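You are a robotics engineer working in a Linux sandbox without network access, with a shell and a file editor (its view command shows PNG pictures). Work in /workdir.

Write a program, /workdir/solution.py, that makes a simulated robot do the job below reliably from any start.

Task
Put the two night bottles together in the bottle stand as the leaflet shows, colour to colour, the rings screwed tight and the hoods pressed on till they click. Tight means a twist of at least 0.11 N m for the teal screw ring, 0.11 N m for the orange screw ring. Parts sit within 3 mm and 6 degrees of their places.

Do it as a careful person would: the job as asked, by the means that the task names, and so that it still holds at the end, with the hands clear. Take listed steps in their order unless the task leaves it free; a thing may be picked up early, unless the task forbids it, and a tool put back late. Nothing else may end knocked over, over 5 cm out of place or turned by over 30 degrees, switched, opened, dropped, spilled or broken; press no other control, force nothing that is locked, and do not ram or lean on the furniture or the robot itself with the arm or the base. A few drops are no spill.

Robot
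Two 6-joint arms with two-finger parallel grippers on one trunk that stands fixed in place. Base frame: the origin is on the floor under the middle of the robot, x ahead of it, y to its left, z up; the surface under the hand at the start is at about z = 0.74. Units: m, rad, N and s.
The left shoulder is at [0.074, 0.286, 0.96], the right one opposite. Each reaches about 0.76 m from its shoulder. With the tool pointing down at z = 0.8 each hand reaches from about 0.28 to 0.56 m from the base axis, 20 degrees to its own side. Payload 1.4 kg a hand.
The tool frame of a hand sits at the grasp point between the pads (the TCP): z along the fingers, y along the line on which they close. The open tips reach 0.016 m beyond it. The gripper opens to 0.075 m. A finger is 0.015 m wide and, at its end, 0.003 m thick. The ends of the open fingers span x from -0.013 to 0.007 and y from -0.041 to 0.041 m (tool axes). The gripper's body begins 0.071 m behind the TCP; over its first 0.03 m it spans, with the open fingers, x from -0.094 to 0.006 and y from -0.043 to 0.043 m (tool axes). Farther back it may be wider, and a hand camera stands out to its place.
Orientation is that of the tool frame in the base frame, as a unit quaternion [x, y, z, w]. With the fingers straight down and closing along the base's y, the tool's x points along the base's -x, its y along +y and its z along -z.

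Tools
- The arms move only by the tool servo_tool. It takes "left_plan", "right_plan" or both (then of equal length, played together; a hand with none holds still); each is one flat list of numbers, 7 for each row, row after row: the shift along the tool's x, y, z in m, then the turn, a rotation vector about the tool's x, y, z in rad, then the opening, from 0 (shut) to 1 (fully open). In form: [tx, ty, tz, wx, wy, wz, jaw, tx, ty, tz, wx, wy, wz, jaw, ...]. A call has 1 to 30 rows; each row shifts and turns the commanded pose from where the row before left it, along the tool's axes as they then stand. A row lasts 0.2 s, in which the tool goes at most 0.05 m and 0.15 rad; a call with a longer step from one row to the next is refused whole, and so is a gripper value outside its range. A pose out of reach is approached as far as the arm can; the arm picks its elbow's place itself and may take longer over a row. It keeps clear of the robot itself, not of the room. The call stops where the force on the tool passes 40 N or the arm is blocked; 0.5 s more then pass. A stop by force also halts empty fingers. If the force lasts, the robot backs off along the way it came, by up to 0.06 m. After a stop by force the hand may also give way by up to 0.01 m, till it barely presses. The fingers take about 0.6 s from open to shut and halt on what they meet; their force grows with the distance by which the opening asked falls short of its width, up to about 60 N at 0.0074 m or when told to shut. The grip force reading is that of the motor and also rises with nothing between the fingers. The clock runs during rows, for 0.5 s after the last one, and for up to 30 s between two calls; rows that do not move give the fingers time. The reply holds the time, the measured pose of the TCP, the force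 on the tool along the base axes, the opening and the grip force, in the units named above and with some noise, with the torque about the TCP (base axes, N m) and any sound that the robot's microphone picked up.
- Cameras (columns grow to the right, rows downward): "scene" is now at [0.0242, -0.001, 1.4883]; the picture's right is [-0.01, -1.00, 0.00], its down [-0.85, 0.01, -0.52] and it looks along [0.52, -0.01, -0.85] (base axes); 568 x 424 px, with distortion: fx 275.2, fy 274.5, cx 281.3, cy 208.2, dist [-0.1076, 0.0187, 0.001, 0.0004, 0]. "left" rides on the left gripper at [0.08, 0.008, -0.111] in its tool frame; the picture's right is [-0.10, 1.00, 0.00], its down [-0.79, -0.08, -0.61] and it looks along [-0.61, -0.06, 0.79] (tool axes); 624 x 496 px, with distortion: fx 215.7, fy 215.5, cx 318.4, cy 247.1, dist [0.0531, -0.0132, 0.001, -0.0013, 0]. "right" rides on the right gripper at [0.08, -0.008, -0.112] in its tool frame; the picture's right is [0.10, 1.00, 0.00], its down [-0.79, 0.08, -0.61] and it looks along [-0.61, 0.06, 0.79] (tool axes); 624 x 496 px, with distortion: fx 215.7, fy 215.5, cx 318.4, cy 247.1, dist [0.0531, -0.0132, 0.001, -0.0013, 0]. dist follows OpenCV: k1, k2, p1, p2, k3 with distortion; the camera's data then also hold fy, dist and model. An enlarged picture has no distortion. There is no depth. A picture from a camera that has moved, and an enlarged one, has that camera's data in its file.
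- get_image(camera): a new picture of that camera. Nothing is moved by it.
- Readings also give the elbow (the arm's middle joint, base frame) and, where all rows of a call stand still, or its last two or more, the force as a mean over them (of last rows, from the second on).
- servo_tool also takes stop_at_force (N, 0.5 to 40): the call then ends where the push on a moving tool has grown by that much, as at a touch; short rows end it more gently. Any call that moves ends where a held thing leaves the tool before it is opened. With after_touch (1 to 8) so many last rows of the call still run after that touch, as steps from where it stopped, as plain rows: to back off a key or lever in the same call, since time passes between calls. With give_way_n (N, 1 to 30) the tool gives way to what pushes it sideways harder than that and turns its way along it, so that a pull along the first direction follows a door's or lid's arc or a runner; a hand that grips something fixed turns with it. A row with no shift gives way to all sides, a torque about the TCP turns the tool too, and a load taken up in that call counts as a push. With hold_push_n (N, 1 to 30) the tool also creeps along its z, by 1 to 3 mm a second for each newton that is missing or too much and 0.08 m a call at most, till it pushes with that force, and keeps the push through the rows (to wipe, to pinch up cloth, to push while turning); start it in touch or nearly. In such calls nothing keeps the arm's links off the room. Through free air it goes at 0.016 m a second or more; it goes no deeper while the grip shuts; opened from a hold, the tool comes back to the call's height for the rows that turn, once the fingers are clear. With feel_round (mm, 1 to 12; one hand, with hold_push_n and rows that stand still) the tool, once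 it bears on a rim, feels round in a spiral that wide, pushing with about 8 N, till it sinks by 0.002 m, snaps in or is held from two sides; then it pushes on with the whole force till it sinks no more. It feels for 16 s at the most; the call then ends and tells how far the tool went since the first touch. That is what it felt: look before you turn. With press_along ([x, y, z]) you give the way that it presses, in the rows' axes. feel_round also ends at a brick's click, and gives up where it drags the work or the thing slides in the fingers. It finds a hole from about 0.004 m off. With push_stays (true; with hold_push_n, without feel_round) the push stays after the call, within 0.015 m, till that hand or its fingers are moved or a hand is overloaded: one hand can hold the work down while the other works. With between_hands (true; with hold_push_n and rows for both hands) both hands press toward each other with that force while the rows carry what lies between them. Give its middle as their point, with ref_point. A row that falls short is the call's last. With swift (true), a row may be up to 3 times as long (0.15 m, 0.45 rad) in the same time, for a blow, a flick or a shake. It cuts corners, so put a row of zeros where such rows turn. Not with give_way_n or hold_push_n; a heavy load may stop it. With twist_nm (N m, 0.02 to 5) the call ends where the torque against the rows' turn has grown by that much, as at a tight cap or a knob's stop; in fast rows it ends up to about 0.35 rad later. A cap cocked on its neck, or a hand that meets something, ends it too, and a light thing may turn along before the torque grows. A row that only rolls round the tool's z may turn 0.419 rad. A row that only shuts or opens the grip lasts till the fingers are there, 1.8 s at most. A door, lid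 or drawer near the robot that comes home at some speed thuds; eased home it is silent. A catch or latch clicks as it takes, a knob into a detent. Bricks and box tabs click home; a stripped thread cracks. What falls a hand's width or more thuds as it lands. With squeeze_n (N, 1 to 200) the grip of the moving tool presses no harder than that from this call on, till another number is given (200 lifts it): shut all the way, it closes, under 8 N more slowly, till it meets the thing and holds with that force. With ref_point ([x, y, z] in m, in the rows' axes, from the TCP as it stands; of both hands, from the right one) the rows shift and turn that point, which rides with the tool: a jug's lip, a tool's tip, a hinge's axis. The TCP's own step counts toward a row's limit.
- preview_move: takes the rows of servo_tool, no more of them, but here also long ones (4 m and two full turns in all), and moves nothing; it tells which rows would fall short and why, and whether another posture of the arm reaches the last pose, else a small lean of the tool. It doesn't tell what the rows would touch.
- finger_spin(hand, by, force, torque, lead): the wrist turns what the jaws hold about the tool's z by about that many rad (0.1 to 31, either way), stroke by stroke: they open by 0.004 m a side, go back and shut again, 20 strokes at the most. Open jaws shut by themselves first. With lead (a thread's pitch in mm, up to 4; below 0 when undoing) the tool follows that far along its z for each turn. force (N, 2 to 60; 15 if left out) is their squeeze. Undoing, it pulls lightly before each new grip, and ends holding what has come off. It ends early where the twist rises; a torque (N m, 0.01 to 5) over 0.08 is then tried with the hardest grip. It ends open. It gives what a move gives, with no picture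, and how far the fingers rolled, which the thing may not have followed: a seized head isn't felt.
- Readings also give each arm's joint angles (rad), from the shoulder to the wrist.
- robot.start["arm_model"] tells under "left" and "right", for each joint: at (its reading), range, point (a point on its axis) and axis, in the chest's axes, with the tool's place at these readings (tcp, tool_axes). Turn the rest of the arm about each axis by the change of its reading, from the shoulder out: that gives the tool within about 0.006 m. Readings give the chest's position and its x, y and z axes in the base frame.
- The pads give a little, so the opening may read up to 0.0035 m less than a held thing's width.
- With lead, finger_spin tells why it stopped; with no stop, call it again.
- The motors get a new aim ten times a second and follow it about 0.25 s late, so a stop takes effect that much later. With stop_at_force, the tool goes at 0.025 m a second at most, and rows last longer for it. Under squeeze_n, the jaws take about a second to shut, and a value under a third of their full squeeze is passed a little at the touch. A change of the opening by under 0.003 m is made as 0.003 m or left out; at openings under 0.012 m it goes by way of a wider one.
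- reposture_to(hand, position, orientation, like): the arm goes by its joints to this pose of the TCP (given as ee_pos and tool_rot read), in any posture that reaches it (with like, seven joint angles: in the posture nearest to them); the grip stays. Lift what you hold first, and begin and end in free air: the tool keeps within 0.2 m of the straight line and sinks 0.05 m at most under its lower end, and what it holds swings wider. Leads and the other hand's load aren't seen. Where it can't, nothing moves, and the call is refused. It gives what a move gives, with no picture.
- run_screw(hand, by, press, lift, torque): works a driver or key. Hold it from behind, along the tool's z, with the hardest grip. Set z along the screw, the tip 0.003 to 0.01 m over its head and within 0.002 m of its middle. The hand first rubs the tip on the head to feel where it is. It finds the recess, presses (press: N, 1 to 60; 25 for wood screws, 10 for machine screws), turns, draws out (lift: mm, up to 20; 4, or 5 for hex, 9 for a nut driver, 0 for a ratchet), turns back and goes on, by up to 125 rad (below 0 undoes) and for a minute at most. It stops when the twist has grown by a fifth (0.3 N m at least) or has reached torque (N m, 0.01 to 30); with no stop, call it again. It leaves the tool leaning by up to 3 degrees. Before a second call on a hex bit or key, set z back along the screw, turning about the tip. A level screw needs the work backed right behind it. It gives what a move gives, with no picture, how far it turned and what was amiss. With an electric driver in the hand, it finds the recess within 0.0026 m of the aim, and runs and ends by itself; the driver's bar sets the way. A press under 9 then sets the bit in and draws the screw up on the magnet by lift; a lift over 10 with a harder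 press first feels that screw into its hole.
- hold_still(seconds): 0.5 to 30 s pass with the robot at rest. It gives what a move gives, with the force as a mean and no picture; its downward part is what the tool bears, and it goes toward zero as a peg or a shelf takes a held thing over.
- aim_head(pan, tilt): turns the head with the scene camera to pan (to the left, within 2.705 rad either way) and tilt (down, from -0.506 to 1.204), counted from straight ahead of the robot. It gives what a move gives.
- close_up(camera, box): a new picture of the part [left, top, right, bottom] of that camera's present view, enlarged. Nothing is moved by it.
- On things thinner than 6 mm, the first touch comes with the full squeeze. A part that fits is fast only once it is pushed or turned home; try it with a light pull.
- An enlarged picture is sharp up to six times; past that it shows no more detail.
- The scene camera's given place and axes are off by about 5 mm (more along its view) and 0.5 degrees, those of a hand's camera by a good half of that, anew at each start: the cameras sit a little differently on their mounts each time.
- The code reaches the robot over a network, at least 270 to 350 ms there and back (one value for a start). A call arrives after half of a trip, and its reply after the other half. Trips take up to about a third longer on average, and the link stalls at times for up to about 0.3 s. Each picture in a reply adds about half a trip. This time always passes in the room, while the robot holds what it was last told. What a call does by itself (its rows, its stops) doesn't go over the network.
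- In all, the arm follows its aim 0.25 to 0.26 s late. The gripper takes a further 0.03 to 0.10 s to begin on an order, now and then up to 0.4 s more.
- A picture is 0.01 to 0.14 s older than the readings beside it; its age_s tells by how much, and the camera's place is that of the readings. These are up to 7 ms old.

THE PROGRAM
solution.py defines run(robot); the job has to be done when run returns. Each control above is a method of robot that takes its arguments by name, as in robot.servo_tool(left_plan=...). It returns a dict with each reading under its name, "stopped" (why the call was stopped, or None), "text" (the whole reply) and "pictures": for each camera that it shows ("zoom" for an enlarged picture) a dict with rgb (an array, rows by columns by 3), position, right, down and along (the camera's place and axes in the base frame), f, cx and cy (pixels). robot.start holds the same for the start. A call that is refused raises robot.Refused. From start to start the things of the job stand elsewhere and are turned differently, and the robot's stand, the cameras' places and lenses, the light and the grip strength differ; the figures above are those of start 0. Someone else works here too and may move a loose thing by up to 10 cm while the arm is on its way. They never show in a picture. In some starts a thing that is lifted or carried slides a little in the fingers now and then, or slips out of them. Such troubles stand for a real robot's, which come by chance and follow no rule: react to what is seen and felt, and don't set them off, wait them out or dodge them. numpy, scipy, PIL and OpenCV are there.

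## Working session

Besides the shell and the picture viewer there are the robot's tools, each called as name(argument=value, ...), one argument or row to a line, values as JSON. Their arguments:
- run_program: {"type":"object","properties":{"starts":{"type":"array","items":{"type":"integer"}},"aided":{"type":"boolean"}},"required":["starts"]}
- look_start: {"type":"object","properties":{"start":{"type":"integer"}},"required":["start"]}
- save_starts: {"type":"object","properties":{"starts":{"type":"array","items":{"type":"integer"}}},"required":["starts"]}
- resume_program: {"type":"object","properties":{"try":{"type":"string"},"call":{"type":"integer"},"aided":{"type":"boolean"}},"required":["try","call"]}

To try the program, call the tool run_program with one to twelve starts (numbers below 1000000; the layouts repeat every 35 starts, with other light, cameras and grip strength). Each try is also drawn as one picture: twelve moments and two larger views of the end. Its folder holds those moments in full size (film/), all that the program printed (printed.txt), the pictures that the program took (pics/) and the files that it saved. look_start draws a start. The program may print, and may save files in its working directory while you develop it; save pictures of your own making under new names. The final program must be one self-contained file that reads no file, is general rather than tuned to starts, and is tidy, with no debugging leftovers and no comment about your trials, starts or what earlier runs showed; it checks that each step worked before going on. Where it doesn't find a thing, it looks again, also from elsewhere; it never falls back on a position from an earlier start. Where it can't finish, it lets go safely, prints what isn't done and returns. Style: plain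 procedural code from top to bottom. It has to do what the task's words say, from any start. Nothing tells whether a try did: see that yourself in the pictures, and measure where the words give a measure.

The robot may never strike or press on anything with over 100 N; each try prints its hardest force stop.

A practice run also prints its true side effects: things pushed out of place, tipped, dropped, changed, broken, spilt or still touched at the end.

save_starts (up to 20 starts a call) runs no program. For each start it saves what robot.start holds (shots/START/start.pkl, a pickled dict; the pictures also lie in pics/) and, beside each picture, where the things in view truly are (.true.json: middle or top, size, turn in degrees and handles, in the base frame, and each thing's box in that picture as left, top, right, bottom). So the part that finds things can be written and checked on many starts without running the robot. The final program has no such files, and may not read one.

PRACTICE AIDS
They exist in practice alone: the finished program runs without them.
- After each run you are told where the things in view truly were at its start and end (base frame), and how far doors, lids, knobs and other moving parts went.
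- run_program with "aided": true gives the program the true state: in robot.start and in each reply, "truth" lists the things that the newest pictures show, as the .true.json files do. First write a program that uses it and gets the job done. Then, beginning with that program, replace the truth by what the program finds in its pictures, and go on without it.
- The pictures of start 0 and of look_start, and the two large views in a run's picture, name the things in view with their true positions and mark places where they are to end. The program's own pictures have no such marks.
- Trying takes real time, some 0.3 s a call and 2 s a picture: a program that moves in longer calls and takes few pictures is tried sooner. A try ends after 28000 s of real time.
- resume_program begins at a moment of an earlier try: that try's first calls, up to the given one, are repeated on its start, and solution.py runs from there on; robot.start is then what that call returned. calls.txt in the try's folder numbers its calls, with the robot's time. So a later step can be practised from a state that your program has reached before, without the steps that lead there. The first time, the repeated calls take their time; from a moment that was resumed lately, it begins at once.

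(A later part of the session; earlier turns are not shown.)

```bash
cd /workdir && cat src/b_vision.py && cat src/c_filter.py
```

```text
# ---------------------------------------------------------------- pictures

def make_view(camera, picture):
    """A picture with its camera model, as read, and its colour gradients."""
    u, _, vt = np.linalg.svd(np.stack([picture["right"], picture["down"], picture["along"]], -1))
    rgb = cv2.GaussianBlur(picture["rgb"].astype(np.float32), (0, 0), 0.8)
    red, green, blue = np.moveaxis(rgb / np.float32(0.8 * np.median(rgb[::4, ::4]) + 40), -1, 0)
    opponent = np.dstack([(red + green + blue) * 0.23, (red - green) * 1.3, (red + green) / 2 - blue])
    return SimpleNamespace(
        camera=camera, read=(np.array(picture["position"], float), u @ vt), rgb=rgb,
        f=np.array([picture["f"], picture.get("fy", picture["f"])]), c=np.array([picture["cx"], picture["cy"]]),
        dist=np.array(picture.get("dist", np.zeros(5))), size=np.array(rgb.shape[1::-1]),
        gx=cv2.Sobel(opponent, cv2.CV_32F, 1, 0, scale=0.125), gy=cv2.Sobel(opponent, cv2.CV_32F, 0, 1, scale=0.125))


def project(view, X):
    Y = (X - view.p) @ view.R
    depth = np.maximum(Y[..., 2], 1e-3)
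    x, y = Y[..., 0] / depth, Y[..., 1] / depth
    k1, k2, p1, p2, k3 = view.dist
    r2 = np.minimum(x * x + y * y, 4.0)
    k = 1 + r2 * (k1 + r2 * (k2 + r2 * k3))
    return np.stack([x * k + 2 * p1 * x * y + p2 * (r2 + 2 * x * x),
                     y * k + p1 * (r2 + 2 * y * y) + 2 * p2 * x * y], -1) * view.f + view.c


def in_picture(view, X, border=4):
    uv = project(view, X)
    return (unit(X - view.p) @ view.R[:, 2] > 0.5) & np.all((uv > border) & (uv < view.size - 1 - border), -1)


def sample(image, uv):
    """Image values at pixels uv, an array of shape (rows, columns, 2)."""
    uv = uv.astype(np.float32)
    return cv2.remap(image, uv[..., 0], uv[..., 1], cv2.INTER_LINEAR)


def edge_strength(view, uv, normal):
    gradient = sample(view.gx, uv) * normal[..., :1] + sample(view.gy, uv) * normal[..., 1:]
    return np.sqrt(np.einsum("...i,...i", gradient, gradient))


def nearest_edges(view, uv, normal, reach):
    """For each outline point: how far along its normal the likeliest edge lies, and how clear it is."""
    steps = np.arange(-np.ceil(2.5 * reach + 1), np.ceil(2.5 * reach + 1) + 0.1, 0.5)
    g = edge_strength(view, uv[:, None] + normal[:, None] * steps[:, None], normal[:, None])
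    peak = (g[:, 1:-1] >= g[:, :-2]) & (g[:, 1:-1] > g[:, 2:])
    score = peak * np.minimum(g[:, 1:-1], 0.06) * np.exp(-0.5 * (steps[1:-1] / reach) ** 2)
    best = score.argmax(1) + 1
    mass = np.exp(-0.5 * (steps - steps[best][:, None]) ** 2) * g ** 2
    clear = np.clip((g[np.arange(len(g)), best] - 0.008) / 0.025, 0, 1) * (score.max(1) > 0)
    return (mass * steps).sum(1) / (mass.sum(1) + 1e-12), clear


# ---------------------------------------------------------------- outlines of the parts

def make_shape(kind):
    corners = np.array(PROFILES[kind], float) / 1000
    sides = np.diff(corners, axis=0)
    solid = np.zeros((440, 160), np.uint8)          # the cross-section, at 0.25 mm a cell
    cv2.fillPoly(solid, [np.round(corners * 64000).astype(np.int32)], 1, shift=4)
    skin = [(r * np.cos(a), r * np.sin(a), h) for corner, side in zip(corners, sides)
            for r, h in np.linspace(corner, corner + side, int(np.linalg.norm(side) / 0.002) + 1, endpoint=False)
            for a in np.linspace(0, 2 * np.pi, int(np.pi * r / 0.001) + 1, endpoint=False)]
    around = np.pad(1 - solid, ((160, 160), (0, 160)), constant_values=1)
    return SimpleNamespace(distance=cv2.distanceTransform(around, cv2.DIST_L2, 5)[::4, ::4] / 4000,
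                           corners=corners, sides=sides, skin=np.array(skin), normals=unit(sides[:, ::-1] * [1, -1]),
                           solid=cv2.erode(solid, np.ones((3, 3), np.uint8)) > 0,
                           lines=np.array(PRINTED_LINES.get(kind, [])) / 1000,
                           radius=corners[:, 0].max(), height=corners[:, 1].max())


SHAPES = {kind: make_shape(kind) for kind in PROFILES}


def hidden_by(shape, points, eye):
    """Which points the shape hides from the eye; all in the shape's frame."""
    way = unit(eye - points)
    to_middle = UP * shape.height / 2 - points
    along = (to_middle * way).sum(-1)
    bound = np.hypot(shape.radius, shape.height / 2)
    near = (np.linalg.norm(np.cross(to_middle, way), axis=-1) < bound) & (along > -bound)
    steps = np.maximum(along[near, None] - bound, 0) + np.arange(0.0012, 2 * bound, 0.0012)
    Y = (points[near, None] + way[near, None] * steps[..., None]) * 4000
    r, h = (np.hypot(Y[..., 0], Y[..., 1]) + 0.8).astype(int), np.round(Y[..., 2]).astype(int)
    hidden = np.zeros(len(points), bool)
    hidden[near] = (shape.solid[np.clip(h, 0, 439), np.minimum(r, 159)] & (h >= 0)).any(1)
    return hidden


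def outline(shape, eye, step):
    """Points and tangents of the silhouette and the creases that the eye sees, in the shape's frame."""
    distance, bearing = np.hypot(eye[0], eye[1]) + 1e-9, np.arctan2(eye[1], eye[0])
    rows = []                                       # radius, height, angle, tangent (out, round, up)
    for i, ((r, h), side, normal) in enumerate(zip(shape.corners, shape.sides, shape.normals)):
        length = np.linalg.norm(side)
        if abs(normal[0]) > 1e-3 and length > 0.0012:
            cosine = (r - normal[1] * (eye[2] - h) / normal[0]) / distance
            count = max(1, int(length / step))
            if abs(cosine) < 1:
                rows += [(r + side[0] * t, h + side[1] * t, sign * np.arccos(cosine), side[0], 0, side[1])
                         for t in (np.arange(count) + 0.5) / count for sign in (1, -1)]
        if r > 0:
            before = shape.normals[i - 1]
            angles = np.linspace(0, 2 * np.pi, max(8, int(2 * np.pi * r / step)), endpoint=False)
            a, b = (n[0] * (distance * np.cos(angles) - r) + n[1] * (eye[2] - h) > 0 for n in (before, normal))
            convex = before[0] * normal[1] > before[1] * normal[0]
            shown = ((a != b) & convex) | (a & b & (before @ normal < 0.75))
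            rows += [(r, h, angle, 0, 1, 0) for angle in angles[shown]]
    rows += [(r, h, angle, 0, 1, 0) for r, h in shape.lines for angle in np.arange(-1.2, 1.2, step / r)]
    rows = np.array(rows)
    out = np.stack([np.cos(rows[:, 2] + bearing), np.sin(rows[:, 2] + bearing), np.zeros(len(rows))], -1)
    points = rows[:, :1] * out + rows[:, 1:2] * UP
    tangents = unit(rows[:, 3:4] * out + rows[:, 4:5] * np.cross(UP, out) + rows[:, 5:] * UP)
    seen = ~hidden_by(shape, points, eye)
    return points[seen], tangents[seen]


def hidden_by_arm(hand, points, eye, own_camera):
    """Which points a hand, or its arm, hides from the eye."""
    p, R, _ = frame(hand)
    start, end = (points - p) @ R, (eye - p) @ R
    hidden = np.zeros(len(points), bool)
    faces = gripper_faces(S.reply[hand + "_opening"])
    for piece in faces[:2] + faces[4:] if own_camera else faces:
        a = start @ piece[:, :3].T + piece[:, 3] - (0.0015 if own_camera else 0.006)
        b = end @ piece[:, :3].T + piece[:, 3] - (0.0015 if own_camera else 0.006)
        t = a / (a - b + 1e-12)
        hidden |= np.where(a > b, t, 0).max(1) < np.minimum(np.where(a < b, t, 1).min(1), 1)
    if not own_camera:
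        way = unit(eye - points)
        for ball in arm_balls(hand, S.arms[hand].joints):
            hidden |= (np.linalg.norm(np.cross(ball - points, way), axis=1) < 0.055) & \
                      (np.linalg.norm(ball - eye) < np.linalg.norm(points - eye, axis=1))
    return hidden


def arm_balls(hand, q):
    """Centres of balls of about 5 cm radius that cover the arm from the shoulder to the wrist."""
    points, axes, _, _ = arm_frames(hand, q)
    return np.vstack([np.linspace(points[1], points[2], 6), np.linspace(points[2], points[3], 6)[1:],
                      (points[3] + points[4]) / 2, points[4] + 0.04 * SIDE[hand] * axes[4]])


def squash(name):
    """How the jaws deform a soft part that they hold."""
    part = S.parts[name]
    if not (part.known and part.parent in SIDE and part.kind in SOFT):
        return np.eye(3)
    across = frame(part.parent)[1][:, 1]
    share = np.clip((S.reply[part.parent + "_opening"] + 0.0004) / GRIPS[part.kind][1], 0.6, 1)
    return np.eye(3) - (1 - share) * np.outer(across, across)


def visible_outline(view, name, p, R):
    """The outline of a part at pose p, R, without what other things hide, and the share that is left."""
    shape = SHAPES[S.parts[name].kind]
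    step = np.clip(4 * np.linalg.norm(p - view.p) / view.f[0], 0.0015, 0.004)
    M = squash(name) @ R
    points, tangents = outline(shape, np.linalg.solve(M, view.p - p), step)
    points, tangents = p + points @ M.T, tangents @ M.T
    seen = in_picture(view, points)
    for other, part in S.parts.items():
        if other != name and located(other) and seen.any():
            po, Ro, _ = frame(other)
            seen[seen] = ~hidden_by(SHAPES[part.kind], (points[seen] - po) @ Ro, (view.p - po) @ Ro)
    for hand in SIDE:
        if seen.any():
            seen[seen] = ~hidden_by_arm(hand, points[seen], view.p, hand == view.camera)
    return points[seen], tangents[seen], seen.mean()


def outline_in_picture(view, points, tangents):
    """Pixels, edge normals, and each pixel's movement per twist of the points about the base origin."""
    uv = project(view, points)
    slope = np.stack([project(view, points + 1e-5 * axis) - uv for axis in np.eye(3)], -1) / 1e-5
    along = unit(np.einsum("nij,nj->ni", slope, tangents))
    return uv, along[:, ::-1] * [1, -1], np.concatenate([slope, np.cross(points[:, None], slope)], -1)


def best_shift(view, uv, normal, spread):
    """The shift of an outline, of covariance spread in pixels, that lays it best on the picture's edges."""
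    reach = np.minimum(3.5 * np.sqrt(np.diag(spread)) + 1.5, 90)
    step = 1.5 if reach.max() < 45 else 2.2
    grid = np.stack(np.meshgrid(*(np.arange(-(r // step), r // step + 1) * step for r in reach)), -1).reshape(-1, 2)
    cost = np.einsum("ni,ij,nj->n", grid, np.linalg.inv(spread + np.eye(2)), grid)
    grid, cost = grid[cost < 13], cost[cost < 13]
    every = max(1, len(uv) // 90)
    strength = edge_strength(view, uv[None, ::every] + grid[:, None], normal[None, ::every])
    return grid[np.argmax(np.minimum(strength / 0.05, 1).mean(1) - 0.004 * cost)]


def moved(twist, points, pivot):
    """Points after a twist about the base origin, applied as a true rotation about the pivot."""
    return pivot + twist[:3] + np.cross(twist[3:], pivot) + (points - pivot) @ rot(twist[3:]).T


def fit_outline(view, trace, pivot, spread):
    """Fits the outline trace(twist) to the picture, for a twist of prior covariance spread.

    Returns the twist, its information matrix and vector from the picture alone, and the share of
    the outline that lies on edges."""
    twist = np.zeros(6)
    points, tangents = trace(twist)
    if len(points) < 12:
        return None
    uv, normal, motion = outline_in_picture(view, points, tangents)
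    middle = motion.mean(0)
    in_pixels = middle @ spread @ middle.T
    twist = spread @ middle.T @ np.linalg.solve(in_pixels + 0.25 * np.eye(2), best_shift(view, uv, normal, in_pixels))
    rest = spread - spread @ middle.T @ np.linalg.solve(in_pixels + np.eye(2), middle @ spread)
    wide = np.clip(np.sqrt(np.einsum("nij,jk,nik->n", motion, rest, motion).max()), 1.5, 6)
    prior = np.linalg.inv(spread)
    for number, reach in enumerate(np.geomspace(wide, 1.0, 6)):
        if number in (0, 3):
            base = twist
            traced, tangents = trace(base)
            if len(traced) < 12:
                return None
        points = moved(twist - base, traced, pivot)
        uv, normal, motion = outline_in_picture(view, points, tangents)
        J = np.einsum("ni,nij->nj", normal, motion)
        offset, clear = nearest_edges(view, uv, normal, reach)
        target = offset + J @ twist
        for _ in range(4):
            weight = clear / (1 + ((target - J @ twist) / (0.7 * reach)) ** 2) ** 2 / max(1.0, reach / 1.5) ** 2
            H, b = J.T @ (J * weight[:, None]), J.T @ (weight * target)
            twist = np.linalg.solve(H + prior, b)
    return SimpleNamespace(twist=twist, H=H, b=b, count=len(points), uv=uv,
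                           quality=np.mean(clear * (np.abs(target - J @ twist) < 1.0)))


# ---------------------------------------------------------------- the filter

# Standard deviations of the errors (m, rad).
SCENE_ERROR = [0.004, 0.004, 0.006] + [0.007] * 3
MOUNT_ERROR = [0.002, 0.002, 0.003] + [0.004] * 3
ARM_ERROR = [0.012, 0.012, 0.012, 0.012, 0.012, 0.05] + [0.01] * 3 + [0.003] * 3 + [0.02] * 3 + [0.003] * 3
POSTURE_ERROR = np.array([0.003] * 3 + [0.015] * 3)


def add_state(name, deviations, mean=0.0):
    """Gives the filter a block of unknowns, or starts an existing block anew."""
    if name not in S.block:
        S.block[name] = slice(len(S.x), len(S.x) + len(deviations))
        S.x, S.P = np.pad(S.x, (0, len(deviations))), np.pad(S.P, (0, len(deviations)))
    block = S.block[name]
    S.x[block], S.P[block], S.P[:, block] = mean, 0, 0
    S.P[block, block] = np.diag(np.square(deviations))


def loosen(name, deviations):
    S.P[S.block[name], S.block[name]] += np.diag(np.square(deviations))


def put_part(name, parent, position, deviations, R=np.eye(3)):
    """Sets where a part's foot is believed to be, in the frame of its parent (None: the base)."""
    part = S.parts[name]
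    part.parent, part.R, part.known = parent, R, True
    add_state(name, deviations, np.r_[position, 0, 0])


def located(name):
    """Whether the place of a part is known, and that of whatever it sits on."""
    return name not in S.parts or (S.parts[name].known and located(S.parts[name].parent))


def arm_error_basis(hand, p, R):
    """Shift and turn of the tool per unknown of the arm: joint offsets, sag, tool offset, base offset."""
    points, axes, _, _ = arm_frames(hand, solve_arm(hand, p, R)[0])
    joints = np.hstack([np.cross(axes, p - points), axes]).T
    masses = [(points[2] + points[3]) / 2, points[4]]
    sag = [np.cross(masses[0] - points[1], -UP) @ axes[1] + np.cross(masses[1] - points[1], -UP) @ axes[1],
           np.cross(masses[0] - points[2], -UP) @ axes[2] + np.cross(masses[1] - points[2], -UP) @ axes[2],
           np.cross((points[4] + p) / 2 - points[3], -UP) @ axes[3] * 4]
    return np.hstack([joints, joints[:, 1:4] * sag, np.kron(np.eye(2), R), np.eye(6)[:, :3]])


def note_pose(hand, p, R):
    """Takes in a hand's pose as read. What was learnt about its last posture fades as it moves."""
    arm = S.arms[hand]
    joints = solve_arm(hand, p, R)[0]
    change = np.linalg.norm(p - arm.noted[0]) + 0.1 * np.linalg.norm(rotvec(R @ arm.noted[1].T))
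    if change > 0.002:
        keep = np.exp(-change / 0.15)
        block = S.block[hand + " posture"]
        S.x[block] *= keep
        S.P[block] *= keep
        S.P[:, block] *= keep
        loosen(hand + " posture", POSTURE_ERROR * np.sqrt(1 - keep ** 2))
        arm.noted = p, R
    arm.read, arm.joints, arm.basis = (p, R), joints, arm_error_basis(hand, p, R)


def note_reply(reply):
    if "left_ee_pos" in reply:
        S.reply = reply
        for hand in SIDE:
            note_pose(hand, *read_pose(reply, hand))
    return reply


def read_pose(reply, hand):
    return np.array(reply[hand + "_ee_pos"], float), Rotation.from_quat(reply[hand + "_tool_rot"]).as_matrix()


def frame(name):
    """Best estimate of the pose of a hand or part, and its twist per change of the filter's state."""
    G = np.zeros((6, len(S.x)))
    if name is None:
        return np.zeros(3), np.eye(3), G
    if name in SIDE:
        arm = S.arms[name]
        error = arm.basis @ S.x[S.block[name]] + S.x[S.block[name + " posture"]]
        p, R = arm.read[0] + error[:3], rot(error[3:]) @ arm.read[1]
        G[:, S.block[name + " posture"]] = about(p)
        G[:, S.block[name]] = about(p) @ arm.basis
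        return p, R, G
    part, x = S.parts[name], S.x[S.block[name]]
    p, R, G = frame(part.parent)
    p, own = p + R @ x[:3], R @ part.R
    G[:, S.block[name]] = np.hstack([about(p, R)[:, :3], about(p, own)[:, 3:5]])
    return p, own @ rot([x[3], x[4], 0]), G


def aim(view):
    """Brings the view's camera pose up to date with the filter."""
    if view.camera in SIDE:
        p, R, view.G = frame(view.camera)
        p, R = p + R @ S.arms[view.camera].mount[0], R @ S.arms[view.camera].mount[1]
    else:
        (p, R), view.G = view.read, np.zeros((6, len(S.x)))
    block = S.block[view.camera + " camera"]
    view.p, view.R = p + R @ S.x[block][:3], R @ rot(S.x[block][3:])
    view.G[:, block] = about(view.p, R)
    return view


def take_in(camera, picture):
    view = make_view(camera, picture)
    if camera in SIDE:
        offset, turn = S.arms[camera].mount
        R = view.read[1] @ turn.T
        note_pose(camera, view.read[0] - R @ offset, R)
    return aim(view)


def update(G, fit, slack):
    """Takes in a fit of the twist G @ state, which also holds an error of covariance slack."""
    gain = S.P @ G.T @ np.linalg.inv(np.eye(6) + fit.H @ (G @ S.P @ G.T + slack))
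    S.x = S.x + gain @ fit.b
    S.P = S.P - gain @ fit.H @ G @ S.P
    S.P = (S.P + S.P.T) / 2


def fit_part(view, name):
    """Fits a part's outline near where the filter expects it; None if too little of it is in view."""
    aim(view)
    p, R, G = frame(name)
    G = G - view.G
    shape = SHAPES[S.parts[name].kind]
    middle = p + R[:, 2] * shape.height / 2
    if not in_picture(view, middle, -0.05 * view.f[0] / np.linalg.norm(middle - view.p)):
        return None
    distance = np.linalg.norm(middle - view.p)
    pixel = distance / view.f[0]
    rough = 2.0 if S.parts[name].kind in ("bottle", "hood") else 1.0
    M = about(middle, turn_onto(UP, unit(middle - view.p)))
    size_error = 0.003 + 0.25 * pixel / shape.radius
    slack = M @ np.diag(np.square([0.0001 + 0.2 * pixel] * 2 + [distance * size_error] + [0.005 + size_error] * 3)) \
        @ M.T * rough
    shares = []

    def trace(twist):
        points, tangents, share = visible_outline(view, name, moved(twist, p, middle), rot(twist[3:]) @ R)
        shares.append(share)
        return points, tangents

    spread = G @ S.P @ G.T + slack
    fit = fit_outline(view, trace, middle, spread)
    if fit is None or shares[-1] < 0.15:
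        return None
    fit.G, fit.slack, fit.share = G, slack, shares[-1]
    fit.surprise = fit.twist @ np.linalg.solve(spread, fit.twist)
    fit.good = fit.quality > (0.35 if rough > 1 else 0.45) and fit.surprise < 30
    return fit


def observe(view, names):
    """Fits these parts in the view, and takes in the fits that are good. Returns all fits by name."""
    fits = {}
    for name in names:
        fit = fit_part(view, name) if located(name) else None
        if fit is not None:
            fits[name] = fit
            if fit.good:
                update(fit.G, fit, fit.slack)
    return fits


def observe_fingers(view):
    """Finds the empty fingers in their hand's picture, which tells how the camera sits on its mount."""
    hand = view.camera
    p, R, G = frame(hand)
    pieces = list(zip(FINGER_OUTLINE, FINGER_OUTLINE[1:], (12, 6, 6, 3, 14, 12)))
    points = np.vstack([np.linspace(a, b, 2 * count + 1)[1::2] for a, b, count in pieces])
    tangents = np.vstack([[unit(b - a)] * count for a, b, count in pieces])
    points += [0, S.reply[hand + "_opening"] / 2, 0]
    points, tangents = (np.vstack([v, v * [1, -1, 1]]) @ R.T for v in (points, tangents))
    seen = in_picture(aim(view), p + points)
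    slack = about(p) @ np.diag(np.square([0.0002] * 3 + [0.003] * 3)) @ about(p).T
    G = G - view.G
    fit = fit_outline(view, lambda twist: (moved(twist, p + points[seen], p), tangents[seen]), p, G @ S.P @ G.T + slack)
    if fit is not None and fit.quality > 0.5:
        update(G, fit, slack)
    return fit


def start_filter(reply):
    S.x, S.P, S.block, S.arms, S.parts = np.zeros(0), np.zeros((0, 0)), {}, {}, {}
    S.leaflet, S.clicks = None, 0
    add_state("scene camera", SCENE_ERROR)
    for hand in SIDE:
        p, R = read_pose(reply, hand)
        position, axes = make_view(hand, reply["pictures"][hand]).read
        S.arms[hand] = SimpleNamespace(noted=(p, R), command=(p, R), jaw=1.0,
                                       mount=((position - p) @ R, R.T @ axes))
        add_state(hand, ARM_ERROR)
        add_state(hand + " posture", POSTURE_ERROR)
        add_state(hand + " camera", MOUNT_ERROR)
    for colour in COLOURS:
        for kind in PROFILES:
            S.parts[f"{colour} {kind}"] = SimpleNamespace(kind=kind, colour=colour, known=False, parent=None,
                                                           seated=False, fast=False)
            add_state(f"{colour} {kind}", [0.0] * 5)
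    note_reply(reply)
    S.whole = {camera: take_in(camera, reply["pictures"][camera]) for camera in SIDE}
```

```bash
cd /workdir && cat src/e_search.py && cat src/f_plan.py
```

```text
# ---------------------------------------------------------------- searching the table

def ramp(x, low, high):
    return np.clip((x - low) / (high - low), 0, 1)


def table_grid(x, y, step):
    return np.stack(np.meshgrid(np.arange(*x, step), np.arange(*y, step), [TABLE], indexing="ij"), -1)[:, :, 0]


def material_maps(view):
    """How much each pixel looks like each material, judged against the colour of the table."""
    logs = np.log(view.rgb + 8)
    grid = table_grid((0.28, 0.72), (-0.55, 0.55), 0.01).reshape(-1, 3)
    grid = grid[in_picture(view, grid)]
    red, green, blue = np.moveaxis(logs - np.median(sample(logs, project(view, grid)[None])[0], axis=0), -1, 0)
    cold, bluish = ramp(green - red, 0.35, 0.5), ramp(blue - green, 0.4, 0.5)
    maps = {"blue": cold * bluish, "teal": cold * (1 - bluish), "orange": ramp(red - blue, 0.15, 0.3),
            "pale": ramp(blue - red, 0.12, 0.24) * (1 - cold) * ramp(green, 0.0, 0.2)}
    for colour in COLOURS:
        maps[f"{colour} glass"] = cv2.morphologyEx(maps["pale"] + maps[colour], cv2.MORPH_CLOSE, np.ones((4, 4)))
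    return maps


def evidence(view, kind, colour=None):
    """Where the picture shows the material of a part, and where nothing else explains the picture."""
    material = {"tube": "blue", "teat": "pale", "sleeve": "pale", "bottle": f"{colour} glass"}.get(kind, colour)
    free = view.free if material in ("blue", colour) else view.free * view.off_plates
    return view.maps[material] * free, free


def find_leaflet(view):
    """Finds the leaflet's lower edge, a long pale line on the table. Returns its middle and axes."""
    grid = table_grid((0.5, 1.0), (-0.65, 0.65), 0.004)
    pale = sample(material_maps(view)["pale"], project(view, grid))
    cells = np.stack(np.mgrid[-30:31, -62:63], -1) * 0.004
    found = []
    for yaw in np.radians(np.arange(-24, 25)):
        R = rot(UP * yaw)
        depth, across = np.moveaxis(np.abs(cells @ R[:2, :2] - [0.008, 0]), -1, 0)
        inner = (depth < 0.008) & (across < LEAFLET[1] / 2)
        outer = (depth < 0.024) & (across < LEAFLET[1] / 2 + 0.016) & ~inner & (cells @ R[:2, 0] < 0.016)
        score = cv2.filter2D(pale, -1, inner / inner.sum() - outer / outer.sum())[10:95]
        found.append((score.max(), grid[10:95].reshape(-1, 3)[score.argmax()], R))
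    return max(found, key=lambda f: f[0])[1:]


def resting(kind, middle, tilt, heading):
    """The pose of a part that rests on the table with its middle over this point."""
    shape = SHAPES[kind]
    R = rot(np.array([-np.sin(heading), np.cos(heading), 0]) * tilt)
    foot = middle - R[:, 2] * shape.height / 2
    return np.r_[foot[:2], TABLE - (shape.skin @ R[2]).min() * (tilt > 0)], R


def silhouette(view, skin, p, R):
    """Pixels that a thing covers, pixels just outside it, and the spacing of both."""
    cell = 0.002 * view.f[0] / np.linalg.norm(p - view.p)
    uv = project(view, p + skin @ R.T) / cell
    corner = uv.min(0) - 4
    mask = np.zeros((uv.max(0) - corner + 5).astype(int), np.uint8)
    mask[tuple((uv - corner + 0.5).astype(int).T)] = 1
    mask = cv2.morphologyEx(mask, cv2.MORPH_CLOSE, np.ones((2, 2)))
    rim = cv2.dilate(mask, np.ones((5, 5))) > cv2.dilate(mask, np.ones((3, 3)))
    return [(np.argwhere(cells) + corner - 0.5) * cell for cells in (cv2.erode(mask, np.ones((3, 3))), rim)] + [cell]


def claim(view, name):
    """Marks the pixels of a known part as explained."""
    p, R, _ = frame(name)
    if in_picture(view, p, -60):
        inside, _, cell = silhouette(view, SHAPES[S.parts[name].kind].skin, p, R)
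        for u, v in inside:
            cv2.circle(view.free, (round(u), round(v)), round(2 * cell), 0, -1)
    kind = S.parts[name].kind
    if kind in PLATES and plate_pose(kind) and in_picture(view, p, -200):
        p, R = plate_pose(kind)
        corners = np.array([(x, y, z) for x in (-0.5, 0.5) for y in (-0.5, 0.5) for z in (0, 1)]) * PLATES[kind][:3]
        cv2.fillConvexPoly(view.off_plates, cv2.convexHull(project(view, p + corners @ R.T).astype(np.int32)), 0)


def cover(view, material, free, skin, p, R, reach, least_seen=0.5):
    """Slides a thing by up to reach. Returns the shifts, in m and in pixels, and how well each suits its colour."""
    shifts = np.stack(np.mgrid[-8:9, -8:9, :1], -1).reshape(-1, 3) * reach / 8
    middle = p + R @ skin.mean(0)
    pixels = (project(view, middle + shifts) - project(view, middle))[:, None]
    inside, outside = (cells[::len(cells) // 120 + 1] + pixels for cells in silhouette(view, skin, p, R)[:2])
    fill = sample(material, inside).mean(1) / np.maximum(sample(free, inside).mean(1), least_seen)
    return shifts, pixels, fill - sample(material, outside).mean(1)


def match(view, name, middle, tilt, heading, reach):
    """Slides a resting part by up to reach, to where its colour and outline suit the picture best."""
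    kind = S.parts[name].kind
    p, R = resting(kind, middle, tilt, heading)
    result = SimpleNamespace(score=0.0, view=view, name=name, middle=middle, tilt=tilt, heading=heading)
    points, tangents, _ = visible_outline(view, name, p, R)
    if len(points) >= 20:
        every = len(points) // 80 + 1
        uv, normal, _ = outline_in_picture(view, points[::every], tangents[::every])
        shifts, pixels, score = cover(view, *evidence(view, kind, S.parts[name].colour), SHAPES[kind].skin, p, R, reach)
        score *= 0.4 + 0.6 * np.minimum(edge_strength(view, uv + pixels, normal[None]) / 0.05, 1).mean(1)
        result.score, result.middle = score.max(), middle + shifts[score.argmax()]
    return result


def patches(view, material, height, radius):
    """Points at this height over the table where the picture shows a patch of the material."""
    grid = table_grid(*TABLE_AREA, 0.004) + UP * height
    mass = sample(material, project(view, grid)) * in_picture(view, grid)
    mass = cv2.GaussianBlur(mass, (0, 0), radius * 150) - cv2.GaussianBlur(mass, (0, 0), radius * 450)
    peaks = (mass == cv2.dilate(mass, np.ones((9, 9)))) & (mass > 0.15)
    return grid[peaks][np.argsort(-mass[peaks])[:6]]


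def find_holder(views):
    """Finds the tube holder by its pale silhouette, and notes its two sleeves."""
    length, width, thickness, _ = PLATES["sleeve"]
    plate = np.mgrid[-length / 2:length / 2:0.002, -width / 2:width / 2:0.002, :thickness:3j].reshape(3, -1).T
    sleeves = np.array([[-0.03, 0, 0], [0.03, 0, 0]])
    skin = np.vstack([plate, *(SHAPES["sleeve"].skin + at for at in sleeves)])
    found = [(0.0,)]
    for view in views:
        material, free = evidence(view, "sleeve")
        for peak in patches(view, material, 0.01, 0.04):
            for heading in np.radians(np.arange(0, 180, 7.5)):
                p, R = peak - UP * 0.01, rot(UP * heading)
                shifts, _, score = cover(view, material, free, skin, p, R, 0.024, least_seen=0.9)
                found.append((score.max(), p + shifts[score.argmax()], R, view))
    best = max(found, key=lambda f: f[0])
    if best[0] > 0.65:
        for colour, at in zip(COLOURS, sleeves):
            accept(f"{colour} sleeve", best[1] + best[2] @ at, np.eye(3), best[3], views)


def refine(guess):
    for reach, swing in ((0.008, 0.14), (0.003, 0.06)):
        guess = max((match(guess.view, guess.name, guess.middle, guess.tilt, guess.heading + turn, reach)
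                     for turn in ((-swing, 0, swing) if np.sin(guess.tilt) > 0.1 else (0,))), key=lambda g: g.score)
    return guess


def guesses(view, name, tilts):
    """The best match of a part at each unexplained patch of its colour, for each tilt."""
    kind, found = S.parts[name].kind, []
    for tilt in np.radians(tilts):
        p, R = resting(kind, np.zeros(3), tilt, 0)
        height = p[2] - TABLE + R[2, 2] * SHAPES[kind].height * (0.8 if kind == "tube" else 0.5)
        for peak in patches(view, evidence(view, kind, S.parts[name].colour)[0], height, SHAPES[kind].radius):
            headings = np.arange(16 if np.sin(tilt) > 0.1 else 1) * np.pi / 8
            best = max((match(view, name, peak, tilt, heading, 0.028) for heading in headings), key=lambda g: g.score)
            if best.score > 0.25:
                found.append(refine(best))
    return found


def put_resting(name, p, R):
    lying = abs(R[2, 2]) < 0.99
    put_part(name, None, p, [0.006, 0.006] + ([0.003, 0.08, 0.08] if lying else [0.0003, 0.003, 0.003]), R)


def accept(name, p, R, view, views):
    """Notes a part that was found in one of the views, and marks it as explained in all of them."""
    put_resting(name, p, R)
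    observe(view, [name])
    for other in views:
        claim(aim(other), name)


def merit(guess):
    """Weighs a guess by its colour match and by how closely its outline can be fitted."""
    put_resting(guess.name, *resting(S.parts[guess.name].kind, guess.middle, guess.tilt, guess.heading))
    fit = fit_part(guess.view, guess.name)
    S.parts[guess.name].known = False
    return guess.score + (fit.quality if fit else 0) - (0.1 if guess.tilt else 0)


def search_kind(views, kind, tilts, least):
    missing = [name for name, part in S.parts.items() if part.kind == kind and not part.known]
    found = [guess for view in views for name in missing for guess in guesses(view, name, tilts)]
    while found:
        best = max(found, key=lambda g: g.score)
        if best.score < least:
            break
        if len(tilts) > 1:
            best = max((g for g in found if g.name == best.name and g.score > best.score - 0.15), key=merit)
        accept(best.name, *resting(kind, best.middle, best.tilt, best.heading), best.view, views)
        found = [refine(g) if np.linalg.norm((g.middle - best.middle)[:2]) < 0.1 else g
                 for g in found if g.name != best.name]


def search(views):
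    """Looks in these views for all the parts whose place is not known, the clear ones first."""
    for view in views:
        view.maps = material_maps(aim(view))
        view.free, view.off_plates = np.ones((2, *view.size[::-1]), np.float32)
        cv2.fillPoly(view.free, [project(view, leaflet_corners()).astype(np.int32)], 0)
        for name in S.parts:
            if located(name):
                claim(view, name)
    for kind in ("socket", "hood", "ring", "tube", "teat", "bottle"):
        search_kind(views, kind, (0,), 0.85)
    if plate_pose("sleeve") is None:
        find_holder(views)
    for kind in ("socket", "hood", "ring", "tube", "bottle", "teat"):
        search_kind(views, kind, (0, *TILTS.get(kind, ())), 0.6)


def plate_pose(kind):
    """The middle and the axes of the plate under the sockets or the sleeves; None if it is not known."""
    if not all(S.parts[f"{colour} {kind}"].known for colour in COLOURS):
        return None
    a, b = (frame(f"{colour} {kind}")[0] for colour in COLOURS)
    R = rot(UP * np.arctan2(b[1] - a[1], b[0] - a[0]))
    return (a + b) / 2 - R[:, 1] * (0.006 if kind == "socket" else 0), R


def leaflet_corners():
    p, R = S.leaflet
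    return p + np.array([(LEAFLET[0] * up, LEAFLET[1] / 2 * side, LEAFLET[2] * up)
                         for up, side in ((0, 1), (0, -1), (1, -1), (1, 1))]) @ R.T


# ---------------------------------------------------------------- planning

AZIMUTHS = np.radians(np.arange(0, 360, 10))
LEANS = np.radians([-30, -15, 0, 10, 20, 28, 36, 43, 50, 58, 68, 78, 90])
CRUISE = TABLE + 0.118      # over this height the hands clear whatever stands loose on the table
FAR = 0.03                  # clearances are not worked out beyond this


def piece_points(slabs, spacing):
    """Points on the surface of a convex piece of the gripper."""
    points = []
    for a, b in zip(slabs, slabs[1:]):
        for t in np.linspace(0, 1, int(abs(a[0] - b[0]) / spacing) + 2):
            z, x0, x1, y0, y1 = np.add(np.multiply(a, 1 - t), np.multiply(b, t))
            xs, ys = (np.linspace(low, high, int((high - low) / spacing) + 2) for low, high in ((x0, x1), (y0, y1)))
            points += [(x, y, z) for x in xs for y in ys if t == 0 or x in xs[[0, -1]] or y in ys[[0, -1]]]
    return np.array(points) / 1000


FINGER_POINTS = np.vstack([piece_points(slabs, spacing) for slabs, spacing in zip(FINGER_PIECES, (6, 10, 22))])
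BODY_POINTS = np.vstack([piece_points(slabs, 16) for slabs in BODY_PIECES])


def gripper_points(opening):
    finger = FINGER_POINTS + [0, opening / 2, 0]
    return np.vstack([finger, finger * [1, -1, 1], BODY_POINTS]).astype(np.float32)


def part_distance(kind, local):
    table = SHAPES[kind].distance
    r = np.minimum(np.hypot(local[..., 0], local[..., 1]) * 1000 + 0.5, table.shape[1] - 1)
    return table[np.clip(local[..., 2] * 1000 + 40.5, 0, len(table) - 1).astype(int), r.astype(int)]


def free_distance(points, skip=()):
    """How far points are from the nearest obstacle over the table, up to FAR."""
    flat = points.reshape(-1, 3)
    x, y, z = np.ascontiguousarray(flat.T)
    distance = np.minimum(np.maximum(x - 0.18, z - 0.9), FAR)
    distance = np.minimum(distance, np.maximum(np.hypot(x - 0.06, np.abs(y) - 0.3) - 0.07, z - 1.02))
    if S.leaflet is not None:
        depth, across, height = ((flat - S.leaflet[0]) @ S.leaflet[1]).T
        face = (height * LEAFLET[0] - depth * LEAFLET[2]) / np.hypot(LEAFLET[0], LEAFLET[2])
        distance = np.minimum(distance, np.max([face, np.abs(across) - LEAFLET[1] / 2, height - LEAFLET[2]], 0) - 0.006)
    for kind, (length, width, thickness, corner) in PLATES.items():
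        if plate_pose(kind):
            p, R = plate_pose(kind)
            near = np.flatnonzero(z < TABLE + thickness + FAR)
            local = (flat[near] - p) @ R
            aside = np.linalg.norm(np.maximum(np.abs(local[:, :2]) - [length / 2, width / 2] + corner, 0), axis=1)
            distance[near] = np.minimum(distance[near], np.hypot(np.maximum(aside - corner, 0),
                                                                 np.maximum(local[:, 2] - thickness, 0)))
    for name, part in S.parts.items():
        if located(name) and name not in skip and part.parent not in SIDE:
            p, R, _ = frame(name)
            shape = SHAPES[part.kind]
            middle, bound = p + R[:, 2] * shape.height / 2, np.hypot(shape.radius, shape.height / 2) + FAR
            near = np.flatnonzero((np.abs(x - middle[0]) < bound) & (np.abs(y - middle[1]) < bound)
                                  & (z < middle[2] + bound))
            distance[near] = np.minimum(distance[near], part_distance(part.kind, (flat[near] - p) @ R))
    return distance.reshape(points.shape[:-1])


def placed(points, p, R):
    """Points of the tool frame in the base frame, for each of the poses p, R."""
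    return p[..., None, :].astype(np.float32) + points @ np.swapaxes(R, -1, -2).astype(np.float32)


def reach_margin(hand, p, R):
    """How far the arm is from its nearest limit at these poses, in rad."""
    joints, spare = solve_arm(hand, p, R)
    return np.minimum(np.minimum(joints - JOINT_LOW, JOINT_HIGH - joints).min(-1), spare * 12)


def way_in(R):
    """The direction, nearest to the vertical, in which open jaws can leave what lies between them."""
    return unit(UP - R[..., 1] * R[..., 2:, 1])


def hover_rise(points, p, R, least):
    """How far over p the tool hovers: by least, and so that all its points are at the cruising height."""
    return np.maximum(least, CRUISE - p[..., 2] - (R[..., 2, :] @ points.T).min(-1))


def grip_table(kind):
    """Tool poses that grip a part, in the part's frame, by lean and azimuth."""
    R = tool_axes(AZIMUTHS, LEANS[:, None])
    on_axis = np.stack([0.0007 + 0.003 * np.sin(LEANS), 0 * LEANS, 0.013 - 0.005 * ramp(LEANS, 0.8, 1.5)], -1)
    p = -np.einsum("laij,lj->lai", R, on_axis)
    p[..., 2] = GRIPS[kind][0] - (R[..., 2, :] @ np.array([[0.0065, 0, 0.016], [-0.005, 0, 0.016]]).T).min(-1)
    return p, R


def rate(hand, p, R, opening, rise, skip):
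    """The cost of working at each of these tool poses and of hovering over it; infinite where it can't be done."""
    way = way_in(R)
    margin = np.min([reach_margin(hand, p + shift, R) for shift in (-0.004 * UP, way * 0.04, UP * rise[..., None])], 0)
    able = (margin > 0.03) & (way[..., 2] > 0.5) & (R[..., 2, 2] < 0.1)
    points = gripper_points(opening)
    need = np.interp(points[:, 2], [-0.06, 0.01], [0.007, 0.002])
    path = p[able][:, None] + way[able][:, None] * np.array([0, 0.012, 0.03, 0.055])[:, None]
    cloud = placed(points, path, R[able][:, None])
    room = np.minimum((free_distance(cloud, skip) - need).min((1, 2)),
                      4 * (cloud[:, 0, :, 2] - TABLE - need).min(1) + 0.002)
    slant = np.arccos(np.clip(-R[able][:, 2, 2], -1, 1))
    cost = np.full(able.shape, np.inf)
    cost[able] = np.where(room > 0, 0.08 / margin[able] + 2 * ramp(-room, -0.014, 0) ** 2 + slant ** 2 + 0.3 * slant
                          + (R[able][:, 2, 0] > 0) * slant + 2 * R[able][:, 2, 1] ** 2
                          + 0.1 * np.abs(solve_arm(hand, p[able], R[able])[0][:, 5]), np.inf)
    return cost


def jaw_widths(kind):
    """Openings for going round a part: a roomy one and one for tight places."""
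    return min(OPEN, GRIPS[kind][1] + 0.022), GRIPS[kind][1] + 0.009


def stack_of(name):
    return [f"{S.parts[name].colour} {kind}" for kind in SEATS if S.parts[f"{S.parts[name].colour} {kind}"].seated]


def rise_for(name, foot, axes, p, R, opening, least):
    """How high the tool hovers over the poses p, R for picking or placing a part at foot, axes."""
    lowest = foot[2] + (SHAPES[S.parts[name].kind].skin @ axes[2]).min()
    return hover_rise(gripper_points(opening), p, R, max(least, CRUISE - 0.02 - lowest))


def rate_grips(hand, name, foot, axes, opening, least, skip):
    """The cost of each grip of grip_table on a part at this pose."""
    p, R = grip_table(S.parts[name].kind)
    p, R = foot + p @ axes.T, axes @ R
    return rate(hand, p, R, opening, rise_for(name, foot, axes, p, R, opening, least), skip)


def plan_move(name, start, end, depth, skip=()):
    """The best hand and grip for taking a part from the pose start to the pose end; None if there is none."""
    kind, plans = S.parts[name].kind, []
    wide, narrow = jaw_widths(kind)
    for hand in SIDE:
        there = rate_grips(hand, name, *end, narrow, depth + 0.015, [name, *skip]).min(1)
        for opening, extra in ((wide, 0), (narrow, 0.8)) if np.isfinite(there).any() else ():
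            cost = rate_grips(hand, name, *start, opening, 0.05, [name, *skip]) + there[:, None] + extra
            best = np.unravel_index(cost.argmin(), cost.shape)
            plans.append(SimpleNamespace(cost=cost[best], hand=hand, grip=best, opening=opening))
            if cost[best] < there.min() + 1.2:
                break
    return min((plan for plan in plans if np.isfinite(plan.cost)), key=lambda plan: plan.cost, default=None)


def held_by(hand):
    return next((name for name, part in S.parts.items() if part.known and part.parent == hand), None)


def moving_points(hand):
    """Points of the gripper and of what it holds, in the tool frame."""
    points, name = gripper_points(S.reply[hand + "_opening"]), held_by(hand)
    if name is None:
        return points
    (p, R, _), (foot, axes, _) = frame(hand), frame(name)
    return np.vstack([points, (foot + SHAPES[S.parts[name].kind].skin[::17] @ axes.T - p) @ R]).astype(np.float32)


def raised(hand, p, R, rise):
    """Joint angles for a pose that is raised, and drawn towards the shoulder as far as that takes."""
    spots = p + UP * rise + np.arange(0, 0.25, 0.01)[:, None] * unit((shoulder(hand) - p) * [1, 1, 0])
    axes = np.broadcast_to(R, (len(spots), 3, 3))
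    joints = solve_arm(hand, spots, axes)[0][np.argmax(np.minimum(reach_margin(hand, spots, axes), 0.06))]
    return np.clip(joints, JOINT_LOW + 0.02, JOINT_HIGH - 0.02)


def plan_route(hand, p, R):
    """Tool poses along a path to p, R that is straight in the joints, by way of higher poses if need be."""
    now, turned, _ = frame(hand)
    points, routes = moving_points(hand), []
    for first, second in ((0, 0), (0.03, 0.03), (0.07, 0), (0, 0.07), (0.07, 0.07), (0.12, 0.12), (0.18, 0.18)):
        stations = [solve_arm(hand, now, turned)[0], raised(hand, now, turned, first), raised(hand, p, R, second),
                    solve_arm(hand, p, R)[0]]
        joints = np.vstack([np.linspace(a, b, int(np.abs(b - a).max() / 0.03) + 2) for a, b in zip(stations, stations[1:])])
        spots, axes = (np.array(column) for column in zip(*(arm_frames(hand, q)[2:] for q in joints)))
        cloud = placed(points, spots, axes)
        room = np.minimum(free_distance(cloud), cloud[..., 2] - CRUISE + FAR).min(1)
        steps = np.maximum(np.linalg.norm(np.diff(spots, axis=0), axis=1),
                           0.3 * np.abs(np.diff(joints, axis=0)).max(1))
        gone = np.r_[0, np.cumsum(steps)]
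        wanted = np.minimum(np.minimum(room[0] + 0.2 * gone, room[-1] + 0.2 * (gone[-1] - gone)) - 0.004, 0.022)
        marks = np.searchsorted(gone, np.linspace(0, gone[-1], int(gone[-1] / 0.03) + 2)[1:-1])
        routes.append(((room - wanted).min(), [(spots[i], axes[i]) for i in marks] + [(p, R)]))
        if routes[-1][0] >= 0:
            break
    return max(routes, key=lambda route: route[0])[1]
```

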